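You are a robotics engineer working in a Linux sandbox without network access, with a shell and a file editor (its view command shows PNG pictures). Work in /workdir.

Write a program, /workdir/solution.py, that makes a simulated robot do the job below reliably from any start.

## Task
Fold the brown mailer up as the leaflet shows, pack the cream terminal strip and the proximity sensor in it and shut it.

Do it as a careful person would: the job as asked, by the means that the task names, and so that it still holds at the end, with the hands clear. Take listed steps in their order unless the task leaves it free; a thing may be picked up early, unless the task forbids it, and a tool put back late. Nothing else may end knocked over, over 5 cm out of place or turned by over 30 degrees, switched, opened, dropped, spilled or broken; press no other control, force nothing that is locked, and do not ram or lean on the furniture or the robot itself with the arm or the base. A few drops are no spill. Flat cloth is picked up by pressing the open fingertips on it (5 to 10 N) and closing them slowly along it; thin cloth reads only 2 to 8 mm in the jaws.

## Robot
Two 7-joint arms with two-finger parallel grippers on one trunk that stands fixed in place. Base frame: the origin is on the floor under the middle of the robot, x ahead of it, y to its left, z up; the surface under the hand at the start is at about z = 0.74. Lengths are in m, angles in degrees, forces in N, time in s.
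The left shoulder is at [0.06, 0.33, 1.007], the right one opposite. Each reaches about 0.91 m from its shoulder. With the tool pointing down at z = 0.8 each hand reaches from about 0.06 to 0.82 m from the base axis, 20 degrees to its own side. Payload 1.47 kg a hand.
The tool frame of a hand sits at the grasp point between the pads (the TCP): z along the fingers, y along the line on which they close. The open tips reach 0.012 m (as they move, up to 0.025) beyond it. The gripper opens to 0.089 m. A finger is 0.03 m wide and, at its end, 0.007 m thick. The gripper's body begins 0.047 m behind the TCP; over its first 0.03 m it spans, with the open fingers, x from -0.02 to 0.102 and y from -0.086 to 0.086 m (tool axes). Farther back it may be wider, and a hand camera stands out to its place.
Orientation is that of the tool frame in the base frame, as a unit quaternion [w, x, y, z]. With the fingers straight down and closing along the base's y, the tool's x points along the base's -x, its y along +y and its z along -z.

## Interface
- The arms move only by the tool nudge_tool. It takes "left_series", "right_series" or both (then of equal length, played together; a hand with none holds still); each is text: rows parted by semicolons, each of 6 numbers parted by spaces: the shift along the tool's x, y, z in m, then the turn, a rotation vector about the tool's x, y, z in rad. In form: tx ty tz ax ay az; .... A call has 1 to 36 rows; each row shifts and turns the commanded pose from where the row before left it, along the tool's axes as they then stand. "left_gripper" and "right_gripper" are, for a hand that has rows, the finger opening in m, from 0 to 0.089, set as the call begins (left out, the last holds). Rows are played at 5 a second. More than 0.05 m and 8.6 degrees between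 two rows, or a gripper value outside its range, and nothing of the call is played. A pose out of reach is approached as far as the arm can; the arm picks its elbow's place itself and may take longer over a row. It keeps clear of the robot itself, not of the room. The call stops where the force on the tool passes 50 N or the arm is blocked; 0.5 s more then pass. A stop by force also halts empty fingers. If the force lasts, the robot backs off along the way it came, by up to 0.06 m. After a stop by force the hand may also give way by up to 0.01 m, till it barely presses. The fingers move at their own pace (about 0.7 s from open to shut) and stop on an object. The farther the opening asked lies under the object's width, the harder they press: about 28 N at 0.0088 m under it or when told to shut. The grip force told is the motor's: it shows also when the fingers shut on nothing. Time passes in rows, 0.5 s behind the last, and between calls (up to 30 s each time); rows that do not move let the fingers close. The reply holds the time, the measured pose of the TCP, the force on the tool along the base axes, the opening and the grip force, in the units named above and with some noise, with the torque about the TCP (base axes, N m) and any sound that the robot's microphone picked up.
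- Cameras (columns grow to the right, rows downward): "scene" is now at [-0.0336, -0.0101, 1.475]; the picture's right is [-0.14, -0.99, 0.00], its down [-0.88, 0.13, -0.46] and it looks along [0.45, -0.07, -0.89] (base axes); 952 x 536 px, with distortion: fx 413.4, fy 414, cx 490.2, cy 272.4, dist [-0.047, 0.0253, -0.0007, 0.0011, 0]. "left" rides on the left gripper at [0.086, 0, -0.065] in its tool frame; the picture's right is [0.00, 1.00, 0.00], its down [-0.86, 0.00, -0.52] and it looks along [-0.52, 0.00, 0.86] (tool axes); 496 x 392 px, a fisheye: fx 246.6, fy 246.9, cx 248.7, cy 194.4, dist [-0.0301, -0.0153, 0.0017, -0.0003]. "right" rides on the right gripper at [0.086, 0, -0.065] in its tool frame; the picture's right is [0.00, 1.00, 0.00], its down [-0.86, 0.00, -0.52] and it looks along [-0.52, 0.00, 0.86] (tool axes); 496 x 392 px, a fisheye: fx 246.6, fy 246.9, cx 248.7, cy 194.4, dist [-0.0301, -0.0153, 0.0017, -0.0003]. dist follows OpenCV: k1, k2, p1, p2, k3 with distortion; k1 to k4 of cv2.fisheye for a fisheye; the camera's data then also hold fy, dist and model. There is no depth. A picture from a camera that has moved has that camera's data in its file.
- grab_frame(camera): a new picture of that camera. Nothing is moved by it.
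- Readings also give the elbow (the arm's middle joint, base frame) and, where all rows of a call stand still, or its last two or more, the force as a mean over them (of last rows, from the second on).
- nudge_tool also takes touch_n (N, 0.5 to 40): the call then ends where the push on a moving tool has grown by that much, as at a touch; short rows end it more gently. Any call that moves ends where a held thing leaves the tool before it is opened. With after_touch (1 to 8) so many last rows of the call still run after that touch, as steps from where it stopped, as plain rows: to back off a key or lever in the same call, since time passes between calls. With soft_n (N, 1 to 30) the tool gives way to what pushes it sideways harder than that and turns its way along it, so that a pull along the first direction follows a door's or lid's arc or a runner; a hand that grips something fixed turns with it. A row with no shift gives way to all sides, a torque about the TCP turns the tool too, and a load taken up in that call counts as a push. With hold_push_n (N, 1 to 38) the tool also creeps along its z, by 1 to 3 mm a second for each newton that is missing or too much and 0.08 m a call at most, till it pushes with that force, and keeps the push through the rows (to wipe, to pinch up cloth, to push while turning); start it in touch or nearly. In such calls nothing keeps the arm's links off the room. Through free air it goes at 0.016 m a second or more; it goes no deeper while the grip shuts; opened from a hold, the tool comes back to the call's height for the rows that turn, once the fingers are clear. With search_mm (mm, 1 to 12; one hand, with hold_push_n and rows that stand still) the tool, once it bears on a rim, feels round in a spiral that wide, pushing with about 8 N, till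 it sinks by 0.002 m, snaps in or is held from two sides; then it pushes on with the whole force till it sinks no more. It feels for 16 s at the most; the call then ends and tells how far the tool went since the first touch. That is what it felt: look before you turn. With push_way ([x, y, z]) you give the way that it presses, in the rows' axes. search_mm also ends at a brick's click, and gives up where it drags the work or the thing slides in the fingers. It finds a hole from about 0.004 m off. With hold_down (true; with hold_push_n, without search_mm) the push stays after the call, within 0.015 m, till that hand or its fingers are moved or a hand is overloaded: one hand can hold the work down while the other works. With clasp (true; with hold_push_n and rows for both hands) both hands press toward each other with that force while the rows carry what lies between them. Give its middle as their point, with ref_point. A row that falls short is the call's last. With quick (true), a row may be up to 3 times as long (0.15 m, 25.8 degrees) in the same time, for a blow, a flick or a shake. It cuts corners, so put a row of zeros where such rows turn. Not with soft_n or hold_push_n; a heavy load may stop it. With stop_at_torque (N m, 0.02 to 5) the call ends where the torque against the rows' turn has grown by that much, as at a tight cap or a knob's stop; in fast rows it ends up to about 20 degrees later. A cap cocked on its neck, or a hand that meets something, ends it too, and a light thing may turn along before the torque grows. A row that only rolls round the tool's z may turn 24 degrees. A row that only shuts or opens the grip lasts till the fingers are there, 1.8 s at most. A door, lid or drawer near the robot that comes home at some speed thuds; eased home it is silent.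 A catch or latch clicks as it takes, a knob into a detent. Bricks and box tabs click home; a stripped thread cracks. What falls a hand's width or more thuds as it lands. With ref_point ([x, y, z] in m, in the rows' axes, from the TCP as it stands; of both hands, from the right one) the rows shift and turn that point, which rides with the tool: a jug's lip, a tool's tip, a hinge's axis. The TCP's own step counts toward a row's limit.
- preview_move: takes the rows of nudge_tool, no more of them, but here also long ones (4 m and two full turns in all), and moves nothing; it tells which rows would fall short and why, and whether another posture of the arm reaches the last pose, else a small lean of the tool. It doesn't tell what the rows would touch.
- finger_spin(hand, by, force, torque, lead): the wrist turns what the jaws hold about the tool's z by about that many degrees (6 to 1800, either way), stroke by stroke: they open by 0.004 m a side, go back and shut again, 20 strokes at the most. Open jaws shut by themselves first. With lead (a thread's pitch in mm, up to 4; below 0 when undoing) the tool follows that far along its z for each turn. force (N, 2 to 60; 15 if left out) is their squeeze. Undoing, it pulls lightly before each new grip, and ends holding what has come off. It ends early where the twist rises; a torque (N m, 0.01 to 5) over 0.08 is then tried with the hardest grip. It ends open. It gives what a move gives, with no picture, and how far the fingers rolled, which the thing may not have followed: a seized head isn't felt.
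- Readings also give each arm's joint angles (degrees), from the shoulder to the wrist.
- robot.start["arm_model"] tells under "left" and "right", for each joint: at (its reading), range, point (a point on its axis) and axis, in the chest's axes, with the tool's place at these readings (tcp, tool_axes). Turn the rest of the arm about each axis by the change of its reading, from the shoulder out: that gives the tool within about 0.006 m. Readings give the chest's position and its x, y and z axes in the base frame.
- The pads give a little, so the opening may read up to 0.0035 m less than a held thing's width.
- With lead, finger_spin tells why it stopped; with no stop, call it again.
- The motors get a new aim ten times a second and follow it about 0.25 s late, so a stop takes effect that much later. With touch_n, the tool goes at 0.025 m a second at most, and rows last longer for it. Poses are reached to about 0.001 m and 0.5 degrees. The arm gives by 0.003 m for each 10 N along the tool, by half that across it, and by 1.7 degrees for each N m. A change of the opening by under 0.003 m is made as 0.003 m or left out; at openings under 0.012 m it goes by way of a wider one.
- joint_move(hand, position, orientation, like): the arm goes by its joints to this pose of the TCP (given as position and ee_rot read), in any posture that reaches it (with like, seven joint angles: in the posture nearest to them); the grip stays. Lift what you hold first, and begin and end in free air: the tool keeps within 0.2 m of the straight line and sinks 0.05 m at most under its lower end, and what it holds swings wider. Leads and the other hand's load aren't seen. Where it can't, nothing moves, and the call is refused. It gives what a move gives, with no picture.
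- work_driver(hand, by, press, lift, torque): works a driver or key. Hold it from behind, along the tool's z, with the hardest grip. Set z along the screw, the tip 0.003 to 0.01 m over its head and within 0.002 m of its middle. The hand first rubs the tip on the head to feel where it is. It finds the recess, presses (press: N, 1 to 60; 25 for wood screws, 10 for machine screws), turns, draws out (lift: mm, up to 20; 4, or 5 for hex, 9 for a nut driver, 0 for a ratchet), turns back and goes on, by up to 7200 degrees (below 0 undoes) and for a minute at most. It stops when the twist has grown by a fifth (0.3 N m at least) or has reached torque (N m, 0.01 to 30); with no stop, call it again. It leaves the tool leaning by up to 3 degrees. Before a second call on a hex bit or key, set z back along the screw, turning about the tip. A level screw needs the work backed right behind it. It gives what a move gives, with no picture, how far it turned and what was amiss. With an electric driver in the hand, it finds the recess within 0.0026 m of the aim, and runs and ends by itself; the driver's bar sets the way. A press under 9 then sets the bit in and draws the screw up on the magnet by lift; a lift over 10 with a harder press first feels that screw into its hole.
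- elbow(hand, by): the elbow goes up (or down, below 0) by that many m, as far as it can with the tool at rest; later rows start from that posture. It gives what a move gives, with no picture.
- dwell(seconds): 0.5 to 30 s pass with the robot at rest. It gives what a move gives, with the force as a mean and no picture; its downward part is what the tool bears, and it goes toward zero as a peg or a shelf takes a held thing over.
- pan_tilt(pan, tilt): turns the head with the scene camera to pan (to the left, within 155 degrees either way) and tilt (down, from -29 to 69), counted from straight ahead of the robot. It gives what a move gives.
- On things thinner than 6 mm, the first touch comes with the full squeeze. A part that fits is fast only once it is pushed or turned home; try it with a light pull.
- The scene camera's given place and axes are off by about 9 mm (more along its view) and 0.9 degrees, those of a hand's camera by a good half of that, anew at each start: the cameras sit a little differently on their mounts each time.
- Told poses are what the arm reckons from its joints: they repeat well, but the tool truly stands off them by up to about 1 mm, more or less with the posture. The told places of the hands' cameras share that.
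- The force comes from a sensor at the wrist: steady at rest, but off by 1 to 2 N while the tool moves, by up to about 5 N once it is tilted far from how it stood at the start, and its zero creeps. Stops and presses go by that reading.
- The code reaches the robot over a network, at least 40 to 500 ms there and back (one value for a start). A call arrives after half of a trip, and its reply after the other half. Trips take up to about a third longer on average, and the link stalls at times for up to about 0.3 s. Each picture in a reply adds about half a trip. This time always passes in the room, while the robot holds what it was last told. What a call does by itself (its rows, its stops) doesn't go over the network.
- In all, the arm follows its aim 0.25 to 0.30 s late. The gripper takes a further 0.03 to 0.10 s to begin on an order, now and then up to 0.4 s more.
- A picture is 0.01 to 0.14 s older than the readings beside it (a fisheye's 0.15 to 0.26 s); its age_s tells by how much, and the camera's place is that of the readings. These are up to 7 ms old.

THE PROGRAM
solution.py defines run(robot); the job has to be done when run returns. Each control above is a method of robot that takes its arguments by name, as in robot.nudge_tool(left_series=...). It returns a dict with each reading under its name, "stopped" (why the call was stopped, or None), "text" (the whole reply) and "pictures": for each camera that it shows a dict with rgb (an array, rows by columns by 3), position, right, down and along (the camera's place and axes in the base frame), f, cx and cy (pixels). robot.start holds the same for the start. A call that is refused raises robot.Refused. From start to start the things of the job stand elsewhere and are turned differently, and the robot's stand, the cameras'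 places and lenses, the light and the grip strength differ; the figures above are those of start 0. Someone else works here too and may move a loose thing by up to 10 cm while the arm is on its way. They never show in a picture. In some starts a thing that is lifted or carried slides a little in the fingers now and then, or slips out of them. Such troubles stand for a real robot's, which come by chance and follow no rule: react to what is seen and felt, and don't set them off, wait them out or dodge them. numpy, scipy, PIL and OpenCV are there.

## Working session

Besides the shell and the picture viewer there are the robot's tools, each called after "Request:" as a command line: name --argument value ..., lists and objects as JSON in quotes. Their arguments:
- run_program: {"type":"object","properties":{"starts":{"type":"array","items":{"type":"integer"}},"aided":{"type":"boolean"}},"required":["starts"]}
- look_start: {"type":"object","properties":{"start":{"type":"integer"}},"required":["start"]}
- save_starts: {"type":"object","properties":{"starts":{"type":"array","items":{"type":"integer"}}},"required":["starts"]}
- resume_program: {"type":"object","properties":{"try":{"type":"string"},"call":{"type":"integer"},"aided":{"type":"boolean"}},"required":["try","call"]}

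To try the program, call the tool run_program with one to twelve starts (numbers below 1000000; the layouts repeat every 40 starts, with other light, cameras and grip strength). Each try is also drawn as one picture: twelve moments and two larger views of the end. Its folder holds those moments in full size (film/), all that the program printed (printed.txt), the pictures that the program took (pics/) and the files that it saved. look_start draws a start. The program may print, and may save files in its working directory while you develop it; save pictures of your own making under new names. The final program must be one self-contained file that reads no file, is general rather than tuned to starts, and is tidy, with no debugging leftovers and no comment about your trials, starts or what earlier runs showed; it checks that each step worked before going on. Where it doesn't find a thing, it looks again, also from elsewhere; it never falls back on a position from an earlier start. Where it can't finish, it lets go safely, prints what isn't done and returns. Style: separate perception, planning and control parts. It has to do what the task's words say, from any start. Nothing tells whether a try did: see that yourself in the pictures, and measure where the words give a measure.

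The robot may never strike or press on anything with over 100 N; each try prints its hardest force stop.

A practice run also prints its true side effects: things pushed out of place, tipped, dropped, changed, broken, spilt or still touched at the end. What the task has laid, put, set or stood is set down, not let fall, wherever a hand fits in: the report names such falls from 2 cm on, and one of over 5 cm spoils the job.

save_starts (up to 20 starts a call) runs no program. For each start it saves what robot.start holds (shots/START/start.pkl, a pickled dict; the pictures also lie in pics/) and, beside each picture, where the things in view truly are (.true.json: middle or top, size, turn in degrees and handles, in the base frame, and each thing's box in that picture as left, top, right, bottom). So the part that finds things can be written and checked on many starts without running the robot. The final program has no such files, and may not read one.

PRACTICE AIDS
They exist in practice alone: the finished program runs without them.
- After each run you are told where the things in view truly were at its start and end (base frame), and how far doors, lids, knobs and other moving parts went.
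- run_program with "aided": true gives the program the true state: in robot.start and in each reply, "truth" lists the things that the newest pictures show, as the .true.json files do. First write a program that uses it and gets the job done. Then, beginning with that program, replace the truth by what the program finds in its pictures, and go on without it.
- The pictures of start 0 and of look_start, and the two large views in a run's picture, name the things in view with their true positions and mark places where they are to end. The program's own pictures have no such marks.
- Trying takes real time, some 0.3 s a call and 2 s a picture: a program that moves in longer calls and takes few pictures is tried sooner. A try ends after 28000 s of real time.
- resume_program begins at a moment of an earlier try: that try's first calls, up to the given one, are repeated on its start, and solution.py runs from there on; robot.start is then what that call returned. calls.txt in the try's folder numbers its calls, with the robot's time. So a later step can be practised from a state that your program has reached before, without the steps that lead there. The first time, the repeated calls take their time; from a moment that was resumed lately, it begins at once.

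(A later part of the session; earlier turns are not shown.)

```bash
cd /workdir; cat src/a_*.py src/b_*.py
```

```text
"""Folds a die-cut mailer, packs two parts in it and shuts it, with two arms.

Lengths are in mm and angles in degrees; a pose is a 4 x 4 matrix. The mailer's frame lies on the
table under the middle of its floor, x toward the lid, y to the left. A side is +1 (left) or -1 (right).
"""
from contextlib import suppress
from dataclasses import dataclass, field, replace
from itertools import product

import cv2
import numpy as np
from scipy.optimize import least_squares
from scipy.spatial.transform import Rotation

LEFT, RIGHT = 1, -1
NAME = {LEFT: "left", RIGHT: "right"}
TABLE_Z = 740.0


class Failed(Exception):
    """A step did not work and cannot be put right."""


# ======================================================================================
# Geometry
# ======================================================================================

def cos_sin(angle):
    return np.cos(np.radians(angle)), np.sin(np.radians(angle))


def turn(axis, angle):
    x, y, z = axis
    cross = np.array([[0, -z, y], [z, 0, -x], [-y, x, 0]], float)
    c, s = cos_sin(angle)
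    return np.eye(3) + s * cross + (1 - c) * cross @ cross


def rx(angle):
    return turn((1, 0, 0), angle)


def ry(angle):
    return turn((0, 1, 0), angle)


def rz(angle):
    return turn((0, 0, 1), angle)


def rotvec(rotation):
    return Rotation.from_matrix(rotation).as_rotvec()


def pose_of(position=(0, 0, 0), rotation=np.eye(3)):
    pose = np.eye(4)
    pose[:3, :3], pose[:3, 3] = rotation, position
    return pose


def about(point, rotation):
    """The motion that turns space about a point."""
    return pose_of(point - rotation @ point, rotation)


def shifted(pose, shift):
    return pose_of(shift) @ pose


def apply(pose, points):
    return np.asarray(points, float) @ pose[:3, :3].T + pose[:3, 3]


def within(points, frame, half_x, half_y):
    """Which points lie, seen from above, in a rectangle round a frame's origin."""
    return (abs((points[..., :2] - frame[:2, 3]) @ frame[:2, :2]) < (half_x, half_y)).all(axis=-1)


def gap(a, b):
    """Distance and angle between two poses."""
    return np.linalg.norm(b[:3, 3] - a[:3, 3]), np.degrees(np.linalg.norm(rotvec(a[:3, :3].T @ b[:3, :3])))


def blend(a, b, share):
    rotation = Rotation.from_rotvec(share * rotvec(a[:3, :3].T @ b[:3, :3])).as_matrix()
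    return pose_of(a[:3, 3] + share * (b[:3, 3] - a[:3, 3]), a[:3, :3] @ rotation)


def densify(start, poses, step, angle_step):
    """The way from start through the poses, in steps no longer than those given."""
    way = []
    for pose in poses:
        distance, angle = gap(start, pose)
        count = max(1, int(np.ceil(max(distance / step, angle / angle_step) - 1e-6)))
        way += [blend(start, pose, (i + 1) / count) for i in range(count)]
        start = pose
    return way


def span(first, last, step):
    """Even steps from just after first up to last."""
    return np.linspace(first, last, max(1, int(np.ceil(abs(last - first) / step))) + 1)[1:]


def resample(polygon, step):
    corners = np.asarray(polygon, float)
    return np.vstack([a + np.outer(span(0, 1, step / np.linalg.norm(b - a)), b - a)
                      for a, b in zip(corners, np.roll(corners, -1, axis=0))])


# ======================================================================================
# The mailer
# ======================================================================================

CARD = 3.0
HALF_DEPTH, HALF_WIDTH = 56.5, 93.3
BACK_HEIGHT, SIDE_HEIGHT = 62.8, 67.0
EAR_Y, WING_Y = 90.0, 82.0
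FRONT_EDGE, TUCK_CREASE, TUCK_EDGE = 117.4, 229.0, 284.7


def cutting_plan():
    """Each panel of the flat blank: its parent, a point and the axis of its crease, its outline."""
    def mirrored(half):
        return half + [(x, -y) for x, y in reversed(half)]

    lid_x = HALF_DEPTH + BACK_HEIGHT
    front = [(-HALF_DEPTH, EAR_Y), (-FRONT_EDGE, EAR_Y), (-FRONT_EDGE, 10), (-FRONT_EDGE + 7, 7), (-FRONT_EDGE + 10, 1)]
    tuck = [(TUCK_CREASE, 76.7), (262, 76.7), (273, 73.5), (281, 65), (TUCK_EDGE, 53)]
    ear = [(59.5, EAR_Y), (59.5, 141), (100.5, 141), (113.8, 117.3), (116.2, EAR_Y)]
    wing = [(122, WING_Y), (124, 90), (128, 99), (135.5, 109), (148, 120.5), (168, 134.7), (202.5, 134.7), (220.5, WING_Y)]
    inner = [(52.5, 163.2), (49.3, 222.7), (39, 222.7), (37, 226), (21, 226), (19, 222.7)]
    plan = {
        "floor": (None, None, None, mirrored([(-HALF_DEPTH, HALF_WIDTH), (HALF_DEPTH, HALF_WIDTH)])),
        "front": ("floor", (-HALF_DEPTH, 0), (0, 1), mirrored(front)),
        "back": ("floor", (HALF_DEPTH, 0), (0, -1), mirrored([(HALF_DEPTH, EAR_Y), (lid_x, EAR_Y)])),
        "lid": ("back", (lid_x, 0), (0, -1), mirrored([(lid_x, WING_Y), (TUCK_CREASE, WING_Y)])),
        "tuck": ("lid", (TUCK_CREASE, 0), (0, -1), mirrored(tuck)),
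    }
    for side, name in NAME.items():
        for part, parent, outline in (
                ("front ear", "front", [(-x, y) for x, y in ear]),
                ("back ear", "back", ear),
                ("wing", "lid", wing),
                ("outer", "floor", [(-56.3, HALF_WIDTH), (-56.3, 156.3), (56.3, 156.3), (56.3, HALF_WIDTH)]),
                ("top", name + " outer", [(-53, 156.3), (-53, 163.2), (53, 163.2), (53, 156.3)]),
                ("inner", name + " top", inner + [(-x, y) for x, y in reversed(inner)])):
            crease = (0, side * outline[0][1])
            plan[f"{name} {part}"] = (parent, crease, (side, 0), [(x, side * y) for x, y in outline])
    return plan


PANELS = cutting_plan()
RIMS = {name: resample(panel[3], 5.0) for name, panel in PANELS.items()}


def panel_poses(folds):
    """Where each panel of the flat blank gets to, in the mailer's frame, with the creases so bent."""
    poses = {"floor": np.eye(4)}
    for name, (parent, point, axis, _) in PANELS.items():
        if parent:
            poses[name] = poses[parent] @ about(np.array([*point, CARD / 2]), turn((*axis, 0), folds.get(name, 0)))
    return poses


@dataclass(frozen=True)
class Mailer:
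    """Where the mailer lies and how far each of its creases is bent."""
    x: float
    y: float
    yaw: float
    folds: dict = field(default_factory=dict)

    @property
    def frame(self):
        return pose_of((self.x, self.y, TABLE_Z), rz(self.yaw))

    def folded(self, folds):
        return replace(self, folds={**self.folds, **folds})

    def rims(self, heights=(0, CARD)):
        """The outline of each panel, at these depths in the card, as loops of points."""
        frame = self.frame
        return [apply(frame @ pose, np.c_[RIMS[name], np.full(len(RIMS[name]), height)])
                for name, pose in panel_poses(self.folds).items() for height in heights]


# ======================================================================================
# The parts
# ======================================================================================

@dataclass(frozen=True)
class Part:
    """A part to be packed: its size, where along it to grip, its side of the mailer, and how it looks.

    The looks are stretches along the part, each with its two ends, its width and its tint.
    """
    name: str
    length: float
    width: float
    height: float
    grip_at: float
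    side: int
    looks: tuple

    def corners(self, foot):
        return apply(foot, [(x * self.length / 2, y * self.width / 2, 0) for x in (-1, 1) for y in (-1, 1)])


PARTS = (Part("terminal strip", 88, 30, 16, 0, LEFT, ((-44, 44, 32, 0.11),)),
         Part("proximity sensor", 71, 28, 24, -6, RIGHT,
              ((-35, -28, 18, 0.4), (-28, 19, 20, 0.1), (19, 26, 15, 0.3), (26, 36, 12, 0.09))))
```

```bash
cd /workdir; cat src/c_*.py
```

```text
# ======================================================================================
# Perception
# ======================================================================================

CARD_TINT, GREY_TINT, TABLE_TINT = 0.18, 0.12, 0.065
MOUNT_ERROR = {"scene": (6.0, 0.6), "left": (3.5, 0.35), "right": (3.5, 0.35)}


class View:
    """One picture with the camera that took it. Its tint is zero for the blue table and grows toward brown."""

    def __init__(self, camera, picture):
        self.camera = camera
        self.lens = {key: picture[key] for key in ("f", "fy", "cx", "cy", "dist", "model")}
        self.told = pose_of(1000 * np.asarray(picture["position"]),
                            np.column_stack([picture["right"], picture["down"], picture["along"]]))
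        self.rgb = cv2.GaussianBlur(np.asarray(picture["rgb"], np.float32), (0, 0), 0.7)
        self.warmth = self.rgb[..., 0] - self.rgb[..., 2]
        self.tint = self.warmth / (self.rgb.sum(axis=2) + 12)

    def table(self):
        """Where the picture shows the table, in the light or in the shade."""
        blue, light = self.tint < TABLE_TINT, self.rgb[..., 2]
        return blue & (light > 0.45 * np.median(light[blue])) if blue.any() else blue

    def place(self, mount):
        """The camera's pose once the error of its mount (shift, turn) is put right."""
        return self.told @ pose_of(mount[:3], Rotation.from_rotvec(np.radians(mount[3:6])).as_matrix())

    def project(self, points, mount):
        """Pixels of points; those outside the lens's field go far off the picture."""
        pose, k = self.place(mount), self.lens["dist"]
        x, y, z = np.moveaxis((points - pose[:3, 3]) @ pose[:3, :3], -1, 0)
        radius = np.hypot(x, y) + 1e-9
        angle = np.arctan2(radius, z)
        if self.lens["model"] == "fisheye":
            a2 = np.minimum(angle, 1.4) ** 2
            scale = angle * (1 + a2 * (k[0] + a2 * (k[1] + a2 * (k[2] + a2 * k[3])))) / radius
            u, v = x * scale, y * scale
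        else:
            a, b = np.array([x, y]) * np.tan(np.minimum(angle, 1.1)) / radius
            r2 = a * a + b * b
            scale = 1 + r2 * (k[0] + r2 * (k[1] + r2 * k[4]))
            u = a * scale + 2 * k[2] * a * b + k[3] * (r2 + 2 * a * a)
            v = b * scale + k[2] * (r2 + 2 * b * b) + 2 * k[3] * a * b
        return np.stack([u * self.lens["f"] + self.lens["cx"], v * self.lens["fy"] + self.lens["cy"]], axis=-1)


def sample(image, pixels):
    """An image's values at a two-dimensional array of pixels, zero off the image."""
    return cv2.remap(image, pixels.astype(np.float32), None, cv2.INTER_LINEAR)


@dataclass(frozen=True)
class Plan:
    """A level grid over the table, to see pictures from above."""
    x: float
    y: float
    rows: int
    columns: int
    cell: float

    @classmethod
    def around(cls, point, reach, cell):
        count = 2 * int(reach / cell) + 1
        return cls(point[0] - count // 2 * cell, point[1] - count // 2 * cell, count, count, cell)

    def points(self, height):
        rows, columns = np.mgrid[:self.rows, :self.columns]
        return np.dstack([*self.place(rows, columns), np.full(rows.shape, TABLE_Z + height)])

    def place(self, row, column):
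        return self.x + row * self.cell, self.y + column * self.cell

    def pixels(self, points):
        return ((np.asarray(points)[..., :2] - (self.x, self.y)) / self.cell)[..., ::-1]


WORKSPACE = Plan(0, -760, 270, 380, 4.0)
WITHIN_REACH = Plan(130, -720, 280, 576, 2.5)


def fill(shape, loops, zoom=1):
    mask = np.zeros((shape[0] * zoom, shape[1] * zoom), np.uint8)
    for loop in loops:
        cv2.fillPoly(mask, [np.round(16 * (zoom * (loop + 0.5) - 0.5)).astype(np.int32)], 1, shift=4)
    return mask


def disc(radius):
    return cv2.getStructuringElement(cv2.MORPH_ELLIPSE, (2 * radius + 1,) * 2)


def greyness(tint):
    return np.exp(-((tint - GREY_TINT) / 0.05) ** 2)


def newly_grey(tints, earlier):
    """Where something grey has come to lie on the bare table, or on something of a warm colour."""
    return cv2.dilate(((greyness(tints) > 0.6) & (greyness(earlier) < 0.1)).astype(np.uint8), disc(2))


def match_part(image, plan, part, least, shade=float):
    """The pose on the table in which a part's looks best fit an image on a plan, or None if the score is too low.

    The image holds tints, or what the function shade makes of them. The best possible score is 1.
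    """
    half = int(round((part.length / 2 + 14) / plan.cell))
    x, y = np.mgrid[-half:half + 1, -half:half + 1] * plan.cell
    image = image.astype(np.float32)

    def match(yaw):
        c, s = cos_sin(yaw)
        along, across = c * x + s * y, abs(c * y - s * x)
        template = sum(shade(tint) * ((first <= along) & (along < last) & (across < width / 2)) for first, last, width, tint in part.looks)
        template = cv2.GaussianBlur(template.astype(np.float32), (0, 0), 1.5 / plan.cell)
        near = ((abs(along) < part.length / 2 + 12) & (across < part.width / 2 + 12)).astype(np.float32)
        template = (template - template[near > 0].mean()) * near
        sums, squares, products = (cv2.filter2D(values, -1, kernel)[half:-half, half:-half]
                                   for values, kernel in ((image, near), (image ** 2, near), (image, template)))
        _, score, _, (column, row) = cv2.minMaxLoc(2 * products / (squares - sums ** 2 / near.sum() + (template ** 2).sum()))
        return score, yaw, plan.place(row + half, column + half)

    rough = max(match(yaw) for yaw in range(0, 360, 10))[1]
    score, yaw, place = max(match(yaw) for yaw in rough + np.arange(-7.5, 8, 1.5))
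    return pose_of((*place, TABLE_Z), rz(yaw)) if score > least else None


@dataclass(frozen=True)
class Table:
    """The table's near edge, its two ends, and points on the low and the tall things that lie on it."""
    edge: float
    ends: tuple
    low: np.ndarray
    tall: np.ndarray


class Sight:
    """Finds things against the table, and learns from the mailer's outline how the cameras sit."""

    def __init__(self):
        self.mounts = {camera: np.zeros(7) for camera in MOUNT_ERROR}
        self.casts = {}

    def view(self, camera, picture):
        """A camera's first picture has to show some of the table: it tells that camera's colour cast."""
        view = View(camera, picture)
        if camera not in self.casts:
            light = view.rgb.sum(axis=2)
            self.casts[camera] = np.percentile(cv2.blur(view.tint, (5, 5))[light > 0.6 * np.median(light)], 3)
        view.tint -= self.casts[camera]
        return view

    def from_above(self, view, image, plan=WORKSPACE, height=CARD):
        return sample(image, view.project(plan.points(height), self.mounts[view.camera]))

    def shadow(self, view, mailer, plan):
        """The part of the table that the mailer hides from a camera."""
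        eye = view.place(self.mounts[view.camera])[:3, 3]
        loops = [eye + (rim - eye) * (eye[2] - TABLE_Z) / np.maximum(eye[2] - rim[:, 2:], 20) for rim in mailer.rims((0,))]
        return fill((plan.rows, plan.columns), [plan.pixels(loop) for loop in loops])

    def search(self, view, mailer, turns):
        """The mailer's rough place anywhere on the table, folded as given and turned by one of these angles."""
        half, cell = 110, WORKSPACE.cell
        evidence = self.from_above(view, (view.tint > CARD_TINT).astype(np.float32) - view.table())
        evidence = cv2.copyMakeBorder(evidence, half, half, half, half, cv2.BORDER_CONSTANT)
        patch = Plan.around((mailer.x, mailer.y), half * cell, cell)
        found = []
        for yaw in mailer.yaw + np.asarray(turns):
            inside = self.shadow(view, replace(mailer, yaw=yaw), patch)
            template = (2.0 * inside - cv2.dilate(inside, disc(5))).astype(np.float32)
            _, score, _, (column, row) = cv2.minMaxLoc(cv2.matchTemplate(evidence, template, cv2.TM_CCORR))
            found.append((score / abs(template).sum(), *WORKSPACE.place(row, column), yaw))
        return Mailer(*max(found)[1:], mailer.folds)

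    def agreement(self, view, mailer):
        """Of what is seen along the mailer's outline, the share that is card inside and table outside."""
        inside = fill(view.tint.shape, [view.project(rim, self.mounts[view.camera]) for rim in mailer.rims()])
        inside = cv2.morphologyEx(inside, cv2.MORPH_CLOSE, disc(2))
        inner = cv2.erode(inside, disc(2)) > cv2.erode(inside, disc(5))
        outer = cv2.dilate(inside, disc(5)) > cv2.dilate(inside, disc(2))
        card, table = view.tint > CARD_TINT, view.table()
        right, wrong = card[inner].sum() + table[outer].sum(), table[inner].sum() + card[outer].sum()
        return right / max(right + wrong, 0.3 * (inner.sum() + outer.sum()), 1)

    def bare_table(self, view):
        """Two masks over the workspace: where the bare table is seen, and the table's whole top."""
        light = self.from_above(view, view.rgb[..., 2], height=0)
        bare = (self.from_above(view, view.tint, height=0) < TABLE_TINT) & (light > 0)
        lit = (bare & (light > 0.7 * np.median(light[bare]))).astype(np.uint8)
        _, labels, stats, _ = cv2.connectedComponentsWithStats(cv2.morphologyEx(lit, cv2.MORPH_OPEN, disc(6)))
        areas = stats[1:, cv2.CC_STAT_AREA]
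        if not len(areas):
            raise Failed("the table is not in sight")
        large = np.isin(labels, 1 + np.flatnonzero(areas > areas.max() / 8))
        return bare, fill(bare.shape, [cv2.convexHull(cv2.findNonZero(large.astype(np.uint8)))[:, 0]])

    def survey_table(self, view, mailer):
        bare, top = self.bare_table(view)
        things = (cv2.erode(top, disc(3)) > bare) & ~cv2.dilate(self.shadow(view, mailer, WORKSPACE), disc(3)).astype(bool)
        things = cv2.morphologyEx(things.astype(np.uint8), cv2.MORPH_OPEN, np.ones((2, 2)))
        _, labels, stats, _ = cv2.connectedComponentsWithStats(things)
        tall = stats[labels, cv2.CC_STAT_AREA] * WORKSPACE.cell ** 2 > 5000
        x, y = WORKSPACE.place(*np.nonzero(top))
        return Table(x[abs(y - mailer.y) < 150].min(), (y.min(), y.max()),
                     *(np.column_stack(WORKSPACE.place(*np.nonzero(things & kind))) for kind in (~tall, tall)))

    def tints_past(self, view, balls):
        """The tints of the table within reach, left blank where one of the balls (x, y, z, radius) is in the way."""
        eye = view.place(self.mounts[view.camera])[:3, 3]
        rays = WITHIN_REACH.points(10) - eye
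        rays /= np.linalg.norm(rays, axis=2, keepdims=True)
        middles = balls[:, :3] - eye
        hidden = ((middles ** 2).sum(axis=1) - (rays @ middles.T) ** 2 < (balls[:, 3] + 45) ** 2).any(axis=2)
        return np.where(hidden, np.nan, self.from_above(view, cv2.blur(view.tint, (3, 3)), WITHIN_REACH, 10))

    def part_on_table(self, view, part, mailer, plan, likely=None):
        """The pose of a part's foot on the table, or None.

        On the bare table its tints tell it. Close to other things its grey has to do, but only where it is likely.
        """
        tint = self.from_above(view, np.minimum(view.tint, 0.45), plan, part.height / 2)
        tint[cv2.dilate(self.shadow(view, mailer, plan), disc(int(6 / plan.cell))) > 0] = 0
        foot = match_part(tint, plan, part, 0.78)
        if foot is None and likely is not None:
            return match_part(greyness(tint) * likely, plan, part, 0.5, greyness)
        return foot

    def parts_in_mailer(self, view, parts, mailer):
        """The poses, in the mailer's frame, of those of the parts that are seen in it from above."""
        plan = Plan.around((mailer.x, mailer.y), 150, 1.0)
        points, found = plan.points(0), {}
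        free = within(points, mailer.frame, HALF_DEPTH + 2, WING_Y)
        for part in parts:
            tint = self.from_above(view, view.tint, plan, CARD + 0.7 * part.height)
            card = max(np.median(tint[free]), CARD_TINT)
            foot = match_part(np.clip((card - tint) / (card - GREY_TINT), 0, 1) * free, plan, part, 0.5, greyness)
            if foot is not None:
                free &= ~within(points, foot, part.length / 2 + 5, part.width / 2 + 5)
                found[part] = shifted(np.linalg.solve(mailer.frame, foot), (0, 0, CARD))
        return found

    def overhang(self, view, grip):
        """How far a held part reaches from the pose grip toward the camera, or None if the table is not behind it."""
        reach, across = np.mgrid[90:5:-0.5, -3:4]
        tint = sample(view.tint, view.project(apply(grip, np.dstack([-reach, across, 0 * reach + 2])), self.mounts[view.camera]))
        first = np.argmax(tint.mean(axis=1) > TABLE_TINT)
        return reach[first, 0] if first > 10 else None

    def match_outline(self, view, mailer, reach):
        """Pairs points of the mailer's outline with the nearest step from card to table in a picture.

        Gives the points' numbers, the pixels found and the outward normals there.
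        """
        loops = [view.project(rim, self.mounts[view.camera]) for rim in mailer.rims()]
        zoom = 3
        mask = cv2.morphologyEx(fill(view.tint.shape, loops, zoom), cv2.MORPH_CLOSE, disc(2 * zoom)).astype(np.float32)
        pixels = np.vstack(loops)
        along = np.vstack([np.roll(loop, -1, axis=0) - np.roll(loop, 1, axis=0) for loop in loops])
        normals = along[:, ::-1] * (1, -1) / (np.linalg.norm(along, axis=1, keepdims=True) + 1e-9)

        def beside(offsets):
            return pixels[:, None] + normals[:, None] * np.asarray(offsets)[:, None]

        covered = sample(mask, zoom * (beside([-4, -2, -0.6, 0.6, 2, 4]) + 0.5) - 0.5) > 0.5
        outward = covered[:, 1:3].all(axis=1) & ~covered[:, 3:].any(axis=1)
        inward = covered[:, 3:5].all(axis=1) & ~covered[:, :3].any(axis=1)
        in_picture = ((pixels > 4) & (pixels < np.array(view.tint.shape[::-1]) - 5)).all(axis=1)
        normals[inward] *= -1
        numbers = np.flatnonzero((outward | inward) & in_picture)
        pixels, normals = pixels[numbers], normals[numbers]
        if not len(numbers):
            return numbers, pixels, normals

        offsets = np.arange(-reach - 3, reach + 3.1, 0.5)
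        tint, warmth = sample(view.tint, beside(offsets)), sample(view.warmth, beside(offsets))
        before, after = slice(0, -11), slice(11, None)
        middle = (warmth[:, before] + warmth[:, after]) / 2
        first, second = warmth[:, 5:-6] - middle, warmth[:, 6:-5] - middle
        steps = (tint[:, before] > CARD_TINT) & (tint[:, after] < TABLE_TINT) & (first >= 0) & (second < 0)
        places = offsets[5:-6] + 0.5 * first / np.maximum(first - second, 1e-6)
        nearest = np.where(steps, abs(places), np.inf).argmin(axis=1)
        rows = np.arange(len(numbers))
        found = steps[rows, nearest]
        hits = pixels + normals * places[rows, nearest][:, None]
        return numbers[found], hits[found], normals[found]

    def fit(self, views, mailer, slack=10.0, creases=(), calibrate=False, reaches=(16, 8, 4, 2)):
        """Fits the mailer's place, the named creases and, if asked, the cameras' mounts to pictures."""
        cameras = sorted({view.camera for view in views}) if calibrate else []
        prior = np.r_[mailer.x, mailer.y, mailer.yaw, [mailer.folds.get(name, 0) for name in creases], np.zeros(7 * len(cameras))]
        spread = np.concatenate([[slack, slack, slack / 2], np.full(len(creases), 10.0)]
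                                + [np.r_[np.repeat(MOUNT_ERROR[camera], 3), 0.5] for camera in cameras])

        def unpack(values):
            mounts = dict(zip(cameras, values[3 + len(creases):].reshape(-1, 7)))
            return Mailer(*values[:3], {**mailer.folds, **dict(zip(creases, values[3:]))}), {**self.mounts, **mounts}

        def misses(values, matches):
            guess, mounts = unpack(values)
            points = np.vstack(guess.rims())
            return [((view.project(points[numbers], mounts[view.camera]) - hits) * normals).sum(axis=1) + mounts[view.camera][6]
                    for view, (numbers, hits, normals) in zip(views, matches)]

        values = prior.copy()
        for reach in reaches:
            matches = [self.match_outline(view, unpack(values)[0], reach) for view in views]
            for _ in range(3):
                weights = 0.5 / np.sqrt(1 + (np.concatenate(misses(values, matches)) / (reach / 4)) ** 2)
                values = least_squares(lambda v: np.r_[weights * np.concatenate(misses(v, matches)), (v - prior) / spread],
                                       values, method="lm", x_scale=spread, max_nfev=2 * len(values) + 4).x
            self.mounts = unpack(values)[1]
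        return unpack(values)[0]
```

```bash
cd /workdir; cat src/d_*.py
```

```text
# ======================================================================================
# Planning: the ways of the tool, in the mailer's frame
#
# A way is a dict of legs, each a list of poses, in the order in which they are travelled.
# ======================================================================================

NEAR, OUTWARD, FAR, INWARD = 0, -90, 180, 90
NEAR_JAW = np.array([-1, 0, 0])
FINGER_END = np.array([(x, y, z) for x in (-15, 15) for y, z in ((0, 0), (4, 0), (7, -4))], float)
BACK_CREASE = np.array([HALF_DEPTH, 0, CARD / 2])
UPRIGHT = {"front": 90, "back": 90}
OVERBEND = 144
FULL_OPENING = 88.0


def aim(side, camera, lean=0.0, pitch=0.0):
    """Fingers down with the camera on the named side; the wrist leans outward and pitches toward the lid."""
    return rx(-side * lean) @ ry(pitch) @ rz(side * camera) @ np.diag([-1.0, 1.0, -1.0])


def finger_length(opening):
    """How far the fingertips, which swing on links, reach beyond the TCP."""
    return 24.5 + np.sqrt(55 ** 2 - (opening / 2 - 9) ** 2) - np.sqrt(55 ** 2 - 9 ** 2)


def tips_at(point, rotation, opening=0.0, jaw=(0, 0, 0)):
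    """The pose with the middle between the fingertips at a point, or else the tip that lies toward jaw."""
    offset = (0, np.sign(rotation[:, 1] @ jaw) * opening / 2, finger_length(opening))
    return pose_of(np.asarray(point) - rotation @ offset, rotation)


def pushing(panel, spot, folds, rotation, opening=0.0):
    """The pose in which the shut fingers, or the near one of the open, touch a spot on a panel's outside."""
    pose = panel_poses(folds)[panel]
    signs = [np.sign(rotation[:, 1] @ NEAR_JAW)] if opening else [-1, 1]
    corners = np.vstack([FINGER_END * (1, sign, 1) for sign in signs])
    sunk = (corners @ rotation.T @ pose[:3, 2]).max()
    return tips_at(apply(pose, (*spot, -sunk)), rotation, opening, NEAR_JAW)


def pinching(panel, spot, folds, rotation):
    """The pose that pinches a spot; the rotation is the tool's for the panel standing upright."""
    pose = panel_poses(folds)[panel]
    return tips_at(apply(pose, (*spot, CARD / 2)), pose[:3, :3] @ ry(90 * np.sign(spot[0])) @ rotation)


def ways_to_survey(side):
    """Three places from which a hand's camera sees the blank from different sides."""
    return [{f"view {camera}": [tips_at((0, side * 50, 240), aim(side, camera, 12), FULL_OPENING)] for camera in (25, 110, 195)}]


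def way_to_press(point, rotation):
    """Down with shut fingers on a point."""
    pose = tips_at(point, rotation)
    pose = shifted(pose, (0, 0, abs(rotation[2, :2]) @ (15, 4)))
    return {"approach": [shifted(pose, (0, 0, 60)), shifted(pose, (0, 0, 12))], "touch": [shifted(pose, (0, 0, -6))],
            "leave": [shifted(pose, (0, 0, 60))]}


def ways_to_hold_back_wall(side):
    return [way_to_press((98, side * 8, CARD), aim(side, FAR, lean, pitch)) for pitch, lean in ((16, 25), (10, 25), (6, 35))]


def ways_to_hold_outer_wall(side):
    return [way_to_press((0, side * 143, CARD), aim(side, OUTWARD, 30))]


def ways_to_hold_wall_top(side):
    return [way_to_press((-32, side * 87.5, SIDE_HEIGHT), aim(side, FAR, 45))]


LIFT_OPENING, SCOOP_OPENING = 40, 70
LIFT_ANGLES = (0, 10, 24, 38, 52)
LIFT_RETURN, RAISED = 36, 88
DRAWN_BACK = (-25, 0, 0)
UNHELD = "lay"


def front_edge(tilt):
    """The middle of the front wall's free edge when the floor is tilted up about the back crease."""
    return apply(about(BACK_CREASE, ry(tilt)), (-FRONT_EDGE, 0, CARD / 2))


def front_pinch(side, camera, tilt, wall, lean=15):
    """The pinch on the front wall, which stands at the angle wall while the floor is tilted."""
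    pose = pinching("front", (-HALF_DEPTH - 31, side * 27), {"front": wall - tilt}, aim(side, camera, lean))
    return about(BACK_CREASE, ry(tilt)) @ pose


def way_to_drag(side, camera, goal):
    """Drags the mailer by its upright front wall to the pose goal and overbends that wall there."""
    def pinch(wall):
        return goal @ front_pinch(side, camera, 0, wall)

    laid = shifted(front_pinch(side, camera, 0, RAISED), DRAWN_BACK)
    return {"drag": [shifted(pose, (0, 0, 3)) for pose in (laid, pinch(RAISED))] + [pinch(RAISED)],
            "bend": [pinch(wall) for wall in span(RAISED, OVERBEND, 4)],
            "ease": [pinch(wall) for wall in span(OVERBEND, 87, 4)],
            "leave": [shifted(pinch(87), (-4, 0, 60))]}


def ways_to_lift(side, goal):
    """Lifts the front edge by friction, gets a pad behind it, pinches the wall and rocks the floor down."""
    def way(camera):
        def pad(x, z):
            return tips_at((x, side * 27, z), aim(side, camera, pitch=-5), LIFT_OPENING, NEAR_JAW)

        def rub(tilt):
            return shifted(pad(-FRONT_EDGE, 0), front_edge(tilt) - front_edge(0))

        def scoop(tilt):
            rotation = aim(side, camera, pitch=-15)
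            point = front_edge(tilt) + (-2, side * 27, 0) + (12 + tilt / 4.5) * rotation[:, 2]
            return tips_at(point, rotation, SCOOP_OPENING, NEAR_JAW)

        legs = {"approach": [pad(-108, 60), pad(-108, 12)], "touch": [pad(-108, -3)],
                "seat": [pad(-108, 8), pad(-125, 8), pad(-125, 0), pad(-FRONT_EDGE - 1, 0)]}
        for low, high in zip(LIFT_ANGLES, LIFT_ANGLES[1:]):
            legs[f"lift {high}"] = [rub(tilt) for tilt in np.linspace(low, high, 11)[1:]]
        behind = shifted(scoop(10), (-14, 0, 0))
        return {**legs,
                "lower": [rub(tilt) for tilt in span(LIFT_ANGLES[-1], LIFT_RETURN, 2)],
                "free": [shifted(rub(LIFT_RETURN), (-45, 0, 5))],
                "scoop": [shifted(behind, (0, 0, 80)), behind] + [scoop(tilt) for tilt in span(7, 74, 3)],
                "pinch": [front_pinch(side, camera, RAISED, RAISED, 0)],
                "rock": [front_pinch(side, camera, tilt, RAISED, (RAISED - tilt) * 15 / (RAISED - 45)) for tilt in span(RAISED, 45, 3)],
                UNHELD: [shifted(front_pinch(side, camera, tilt, RAISED), DRAWN_BACK) for tilt in range(45, -1, -3)],
                **way_to_drag(side, camera, goal)}

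    return [way(OUTWARD), way(INWARD)]


def ways_to_bend_back_wall(side, rest):
    """Hooks behind the tuck's edge, brings the lid upright, slides down behind it and overbends the wall."""
    def way(camera, lean, swing):
        def hook(angle):
            edge = BACK_CREASE + ry(-angle) @ (TUCK_EDGE - HALF_DEPTH, side * 35, 0)
            rotation = ry(max(0, angle - 70) / 2) @ rz(side * swing * np.clip((85 - angle) / 40, 0, 1)) @ aim(side, camera, lean)
            return tips_at(edge + (8 + abs(rotation[0, :2]) @ (15, 5), 0, -26), rotation)

        def push(angle, radius, pitch):
            return pushing("back", (HALF_DEPTH + radius, side * 10), {"back": angle}, ry(pitch) @ aim(side, camera, lean))

        first = hook(rest - 7)
        return {"approach": [shifted(first, (-40, side * 140, 70)), shifted(first, (0, side * 110, 15)), first],
                "raise": [hook(angle) for angle in span(rest - 7, 100, 3)] + [push(105, 180, 15), push(106, 52, 15)],
                "bend": [push(angle, 52, 15 - (angle - 106) / 2) for angle in span(106, OVERBEND, 3)],
                "ease": [push(angle, 52, 15 - (angle - 106) / 2) for angle in span(OVERBEND, 106, 4)]
                + [push(106, 190, 15)] + [shifted(hook(angle), (0, 0, -8)) for angle in span(106, 70, 4)],
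                "leave": [shifted(hook(70), (5, 0, 60))]}

    return [way(camera, lean, swing) for lean, swing in ((20, 0), (35, 22)) for camera in (OUTWARD, INWARD)]


def ways_to_pinch_front(side, wall):
    def pinch(angle, radius):
        return pinching("front", (-HALF_DEPTH - radius, side * 27), {"front": angle}, aim(side, OUTWARD, 20))

    return [{"approach": [pinch(wall, 110), pinch(wall, 30)], "set": [pinch(89.5, 29.5)], "leave": [pinch(87, 110)]}]


def ways_to_pinch_tuck(side, wall):
    """Straddles the tuck's edge, draws the leaning lid upright and pinches the tuck."""
    def straddle(angle, radius, pitch=0):
        point = BACK_CREASE + ry(-angle) @ (radius, side * 40, 0)
        return tips_at(point, aim(side, OUTWARD, 20, pitch))

    over = shifted(straddle(wall, 200, -5), (5, 0, 0))
    return [{"approach": [shifted(over, (0, 0, 55)), over] + [straddle(angle, 195) for angle in span(wall, 89, 3)],
             "set": [straddle(92, 193, -2)], "leave": [straddle(88, 262)]}]


def ways_to_fold_ears(side, folds):
    def way(camera):
        legs = {}
        for wall, end in (("back", 1), ("front", -1)):
            ear = f"{NAME[side]} {wall} ear"
            swing = (15 if end > 0 else 0) if camera == NEAR else (0 if end > 0 else -12)
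            rotation = rz(side * swing) @ aim(side, camera, 55)

            def push(angle):
                return pushing(ear, (end * (HALF_DEPTH + 26), side * (EAR_Y + 30)), {**folds, ear: angle}, rotation)

            outside = (0, side * 55, 22)
            legs[f"bend {wall}"] = [shifted(push(-20), outside)] + [push(angle) for angle in span(-26, 148, 6)]
            legs[f"ease {wall}"] = [push(angle) for angle in span(148, 70, 8)] + [shifted(push(70), outside)]
        return legs

    return [way(NEAR), way(FAR)]


def rolled(side, pose, angle):
    """A hand's pose once it has tipped the mailer, about the crease on its own side, by an angle."""
    return shifted(about(np.array([0, side * 95.0, CARD / 2]), rx(-side * angle)) @ pose, (0, 0, min(angle / 4, 1.5)))


TIPPED = 13
ROLL_IN = ((60, 41, 52, 18), (55, 44, 46, 15), (49, 48, 40, 12), (42, 54, 33, 9), (35, 61, 27.5, 6),
           (29, 67, 24, 3), (23, 72.5, 23.5, 0), (17, 78.5, 24.5, 0), (4, 87.8, 26.5, 0))


def ways_to_roll_in(side):
    """Raises a side wall from below, rolls its inner wall in between the jaws and presses it home."""
    def way(camera, x, pitch):
        def tip(y, z, lean, opening=0):
            rotation = aim(side, camera, lean, pitch)
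            return tips_at((x, side * y, z), rotation, opening, (0, -side, 0))

        def top(z):
            return shifted(tip(89.8, z, 0), (-x - 15, 0, -15 * cos_sin(pitch)[1]))

        return {"approach": [tip(255, 100, 55), tip(255, 48, 55)],
                "under": [tip(196, 44, 55), tip(192, 52, 55)],
                "raise": [tip(172, 77, 55), tip(140, 98, 50)],
                "over": [tip(y, z, lean, 60) for y, z, lean in ((142, 98, 50), (97, 110, 42), (68, 104, 34), (50, 88, 27), (42, 68, 20))],
                "roll": [tip(y, z, lean, opening) for opening, y, z, lean in ROLL_IN],
                "clear": [tip(89.8, 88, 0), top(80)], "press": [top(58)], "leave": [top(110)]}

    return [way(NEAR, -5, -10), way(FAR, -20, -20)]


def ways_to_scan(side):
    """Two places from which a hand's camera sees the table beside the mailer."""
    return [{f"view {y}": [tips_at((0, side * y, 270), aim(side, OUTWARD), FULL_OPENING)] for y in (330, 200)}]


def fouls(pose, opening, points):
    """How many of some points lie within the hand's outline."""
    x, y, z = apply(np.linalg.inv(pose), points).T
    fingers = (abs(x) < 18) & (abs(y) < opening / 2 + np.interp(z, (-55, -30, -15), (55, 25, 14))) & (-70 < z) & (z < 26)
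    body = (np.hypot(x / 0.8, y) < 52) & (z < -45)
    camera = (-60 < x) & (x < 112) & (abs(y) < 23) & (-126 < z) & (z < -60)
    return (fingers | body | camera).sum()


def lies_clear(part, foot):
    """Whether a part on the mailer's floor leaves room for the tuck and the wings to come down."""
    x, y, _ = part.corners(foot).T
    return -HALF_DEPTH + 6 < x.min() and x.max() < HALF_DEPTH + 3 and abs(y).max() < WING_Y - 6


def place_for(part, packed):
    """Where across the floor to lay a part, with room for a finger between it and the other one."""
    taken = [y for other, foot in packed.items() if other != part for y in other.corners(foot)[:, 1]]

    def room(y):
        return min(max(min(taken) - y, y - max(taken)), part.width / 2 + 16) if taken else 0

    return max(range(-50, 51), key=lambda y: room(y) - abs(y - 23 * part.side) / 100)


def grasp_of(part):
    """The tool's pose over the spot by which a part is held; the part lies along x, with the camera toward -x."""
    return tips_at((0, 0, 5.5), aim(LEFT, NEAR, pitch=-12), part.width)


def ways_to_pack(side, part, foot, opening, place, folds):
    """Takes a part that lies at the pose foot, by either end, and lays it at a place across the floor.

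    With no place given, it is only laid beside the mailer, the other way round, to be taken anew.
    """
    def way(end):
        take = foot @ pose_of((part.grip_at, 0, 0), rz(90 - 90 * end)) @ grasp_of(part)
        aside = pose_of((-15, side * 195, 0), rz(180 * (place is None))) @ grasp_of(part)
        out = side * max(250, side * take[1, 3])
        legs = {"hover": [shifted(take, (0, 0, height)) for height in (230, 115)],
                "take": [shifted(take, (0, 0, 30)), take], "lift": [shifted(take, (0, 0, 87))],
                "bring": [shifted(take, (0, out - take[1, 3], 87)), shifted(aside, (0, side * 55, 87))],
                "put aside": [shifted(aside, (0, 0, height)) for height in (87, -5)]}
        if place is None:
            return legs
        lay = shifted(grasp_of(part), (2, place, CARD))
        return {**legs, "carry": [shifted(lay, (0, 0, 84))], "lower": [shifted(lay, (0, 0, -5))],
                "leave": [shifted(lay, (-2, 0, 40)), shifted(lay, (-12, 0, 110))]}

    def fouling(way):
        return sum(fouls(pose, opening, points) for pose in densify(way["hover"][0], way["take"][-1:], 25, 10))

    points = np.vstack(Mailer(0, 0, 0, folds).rims((CARD / 2,))) - (0, 0, TABLE_Z)
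    points = points[points[:, 2] > 3 * CARD]
    ways = sorted((way(1), way(-1)), key=fouling)
    return [way for way in ways if not fouling(way)] or ways[:1]


def ways_to_look_inside(side):
    return [{"view": [tips_at((-10, -side * 55, 255), aim(side, OUTWARD), FULL_OPENING)]}]


WING_OPENING = 56
WING_SQUEEZE = ((36, 50), (20, 52), (0, 55))


def ways_to_fold_wing(side):
    """Sweeps a wing round with the near finger and squeezes it against the lid."""
    rotation, wing = aim(side, INWARD, 78), f"{NAME[side]} wing"

    def push(angle):
        return pushing(wing, (178, side * (WING_Y + 40)), {**UPRIGHT, wing: angle}, rotation, WING_OPENING)

    def jaws(x, y, opening):
        return tips_at((x, side * y, 123 + (y - 48) / 5), rotation, opening)

    return [{"bend": [shifted(push(-20), (0, side * 45, 10))] + [push(angle) for angle in span(-25, 135, 5)],
             "squeeze": [jaws(x, 48, opening) for opening, x in WING_SQUEEZE],
             "leave": [jaws(50, 50, 24), jaws(50, 110, 24), jaws(55, 160, 24)]}]


def ways_to_fold_tuck(side, folds):
    def pinch(angle, y=50, lying=UPRIGHT):
        return pinching("tuck", (TUCK_CREASE + 44, side * y), {**lying, "tuck": angle}, aim(side, OUTWARD, 86))

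    return [{"approach": [pinch(0, 130, folds), pinch(0, 50, folds)], "set": [shifted(pinch(0), (0, 0, -1))],
             "bend": [pinch(angle) for angle in span(0, 122, 4)],
             "ease": [pinch(angle) for angle in span(122, 74, 4)], "leave": [pinch(74, 140)]}]


STRADDLE_OPENING, TUCKED_IN = 50, 69


def ways_to_lower_lid(side, start=0):
    """Straddles the corner of lid and tuck, bends the tuck in and lowers the lid till the tuck is inside."""
    def way(lean):
        def push(lid, tuck, radius=43):
            rotation = ry(10 + 0.62 * max(0, tuck - 90) - 0.9 * lid) @ aim(side, OUTWARD, lean)
            return pushing("tuck", (TUCK_CREASE + radius, side * 25), {**UPRIGHT, "lid": lid, "tuck": tuck},
                           rotation, STRADDLE_OPENING)

        last = push(TUCKED_IN, 114, 38)
        return {"approach": [shifted(push(start, 55), (0, 0, 50)), push(start, 55)],
                "bend": [push(start, tuck) for tuck in span(55, 114, 4)],
                "lower": [push(lid, 114, 43 - max(0, lid - 64)) for lid in span(start, TUCKED_IN, 2.5)],
                "leave": [shifted(last, (-10, 0, 10)), shifted(last, (-48, side * 20, 75))]}

    return [way(0), way(15)]


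def ways_to_press_lid(side):
    """Comes from the top of the side wall, takes the lid over from the other hand and presses it home."""
    def push(lid):
        rotation = ry(90 - lid) @ aim(side, FAR, 30)
        return pushing("lid", (TUCK_CREASE - 15, side * 50), {**UPRIGHT, "lid": lid}, rotation)

    return [{"approach": [tips_at((-32, side * 115, 105), aim(side, FAR, 45)),
                          tips_at((-30, side * 110, 135), aim(side, FAR, 30)), push(54)],
             "take over": [push(lid) for lid in span(54, 74, 2)], "press": [push(lid) for lid in span(74, 96, 2)],
             "leave": [shifted(push(90), (0, 0, 50))]}]


def ways_to_look_at_lid(side):
    return [{"view": [tips_at((-10, side * 170, 170), aim(side, OUTWARD, 20), FULL_OPENING)]}]
```

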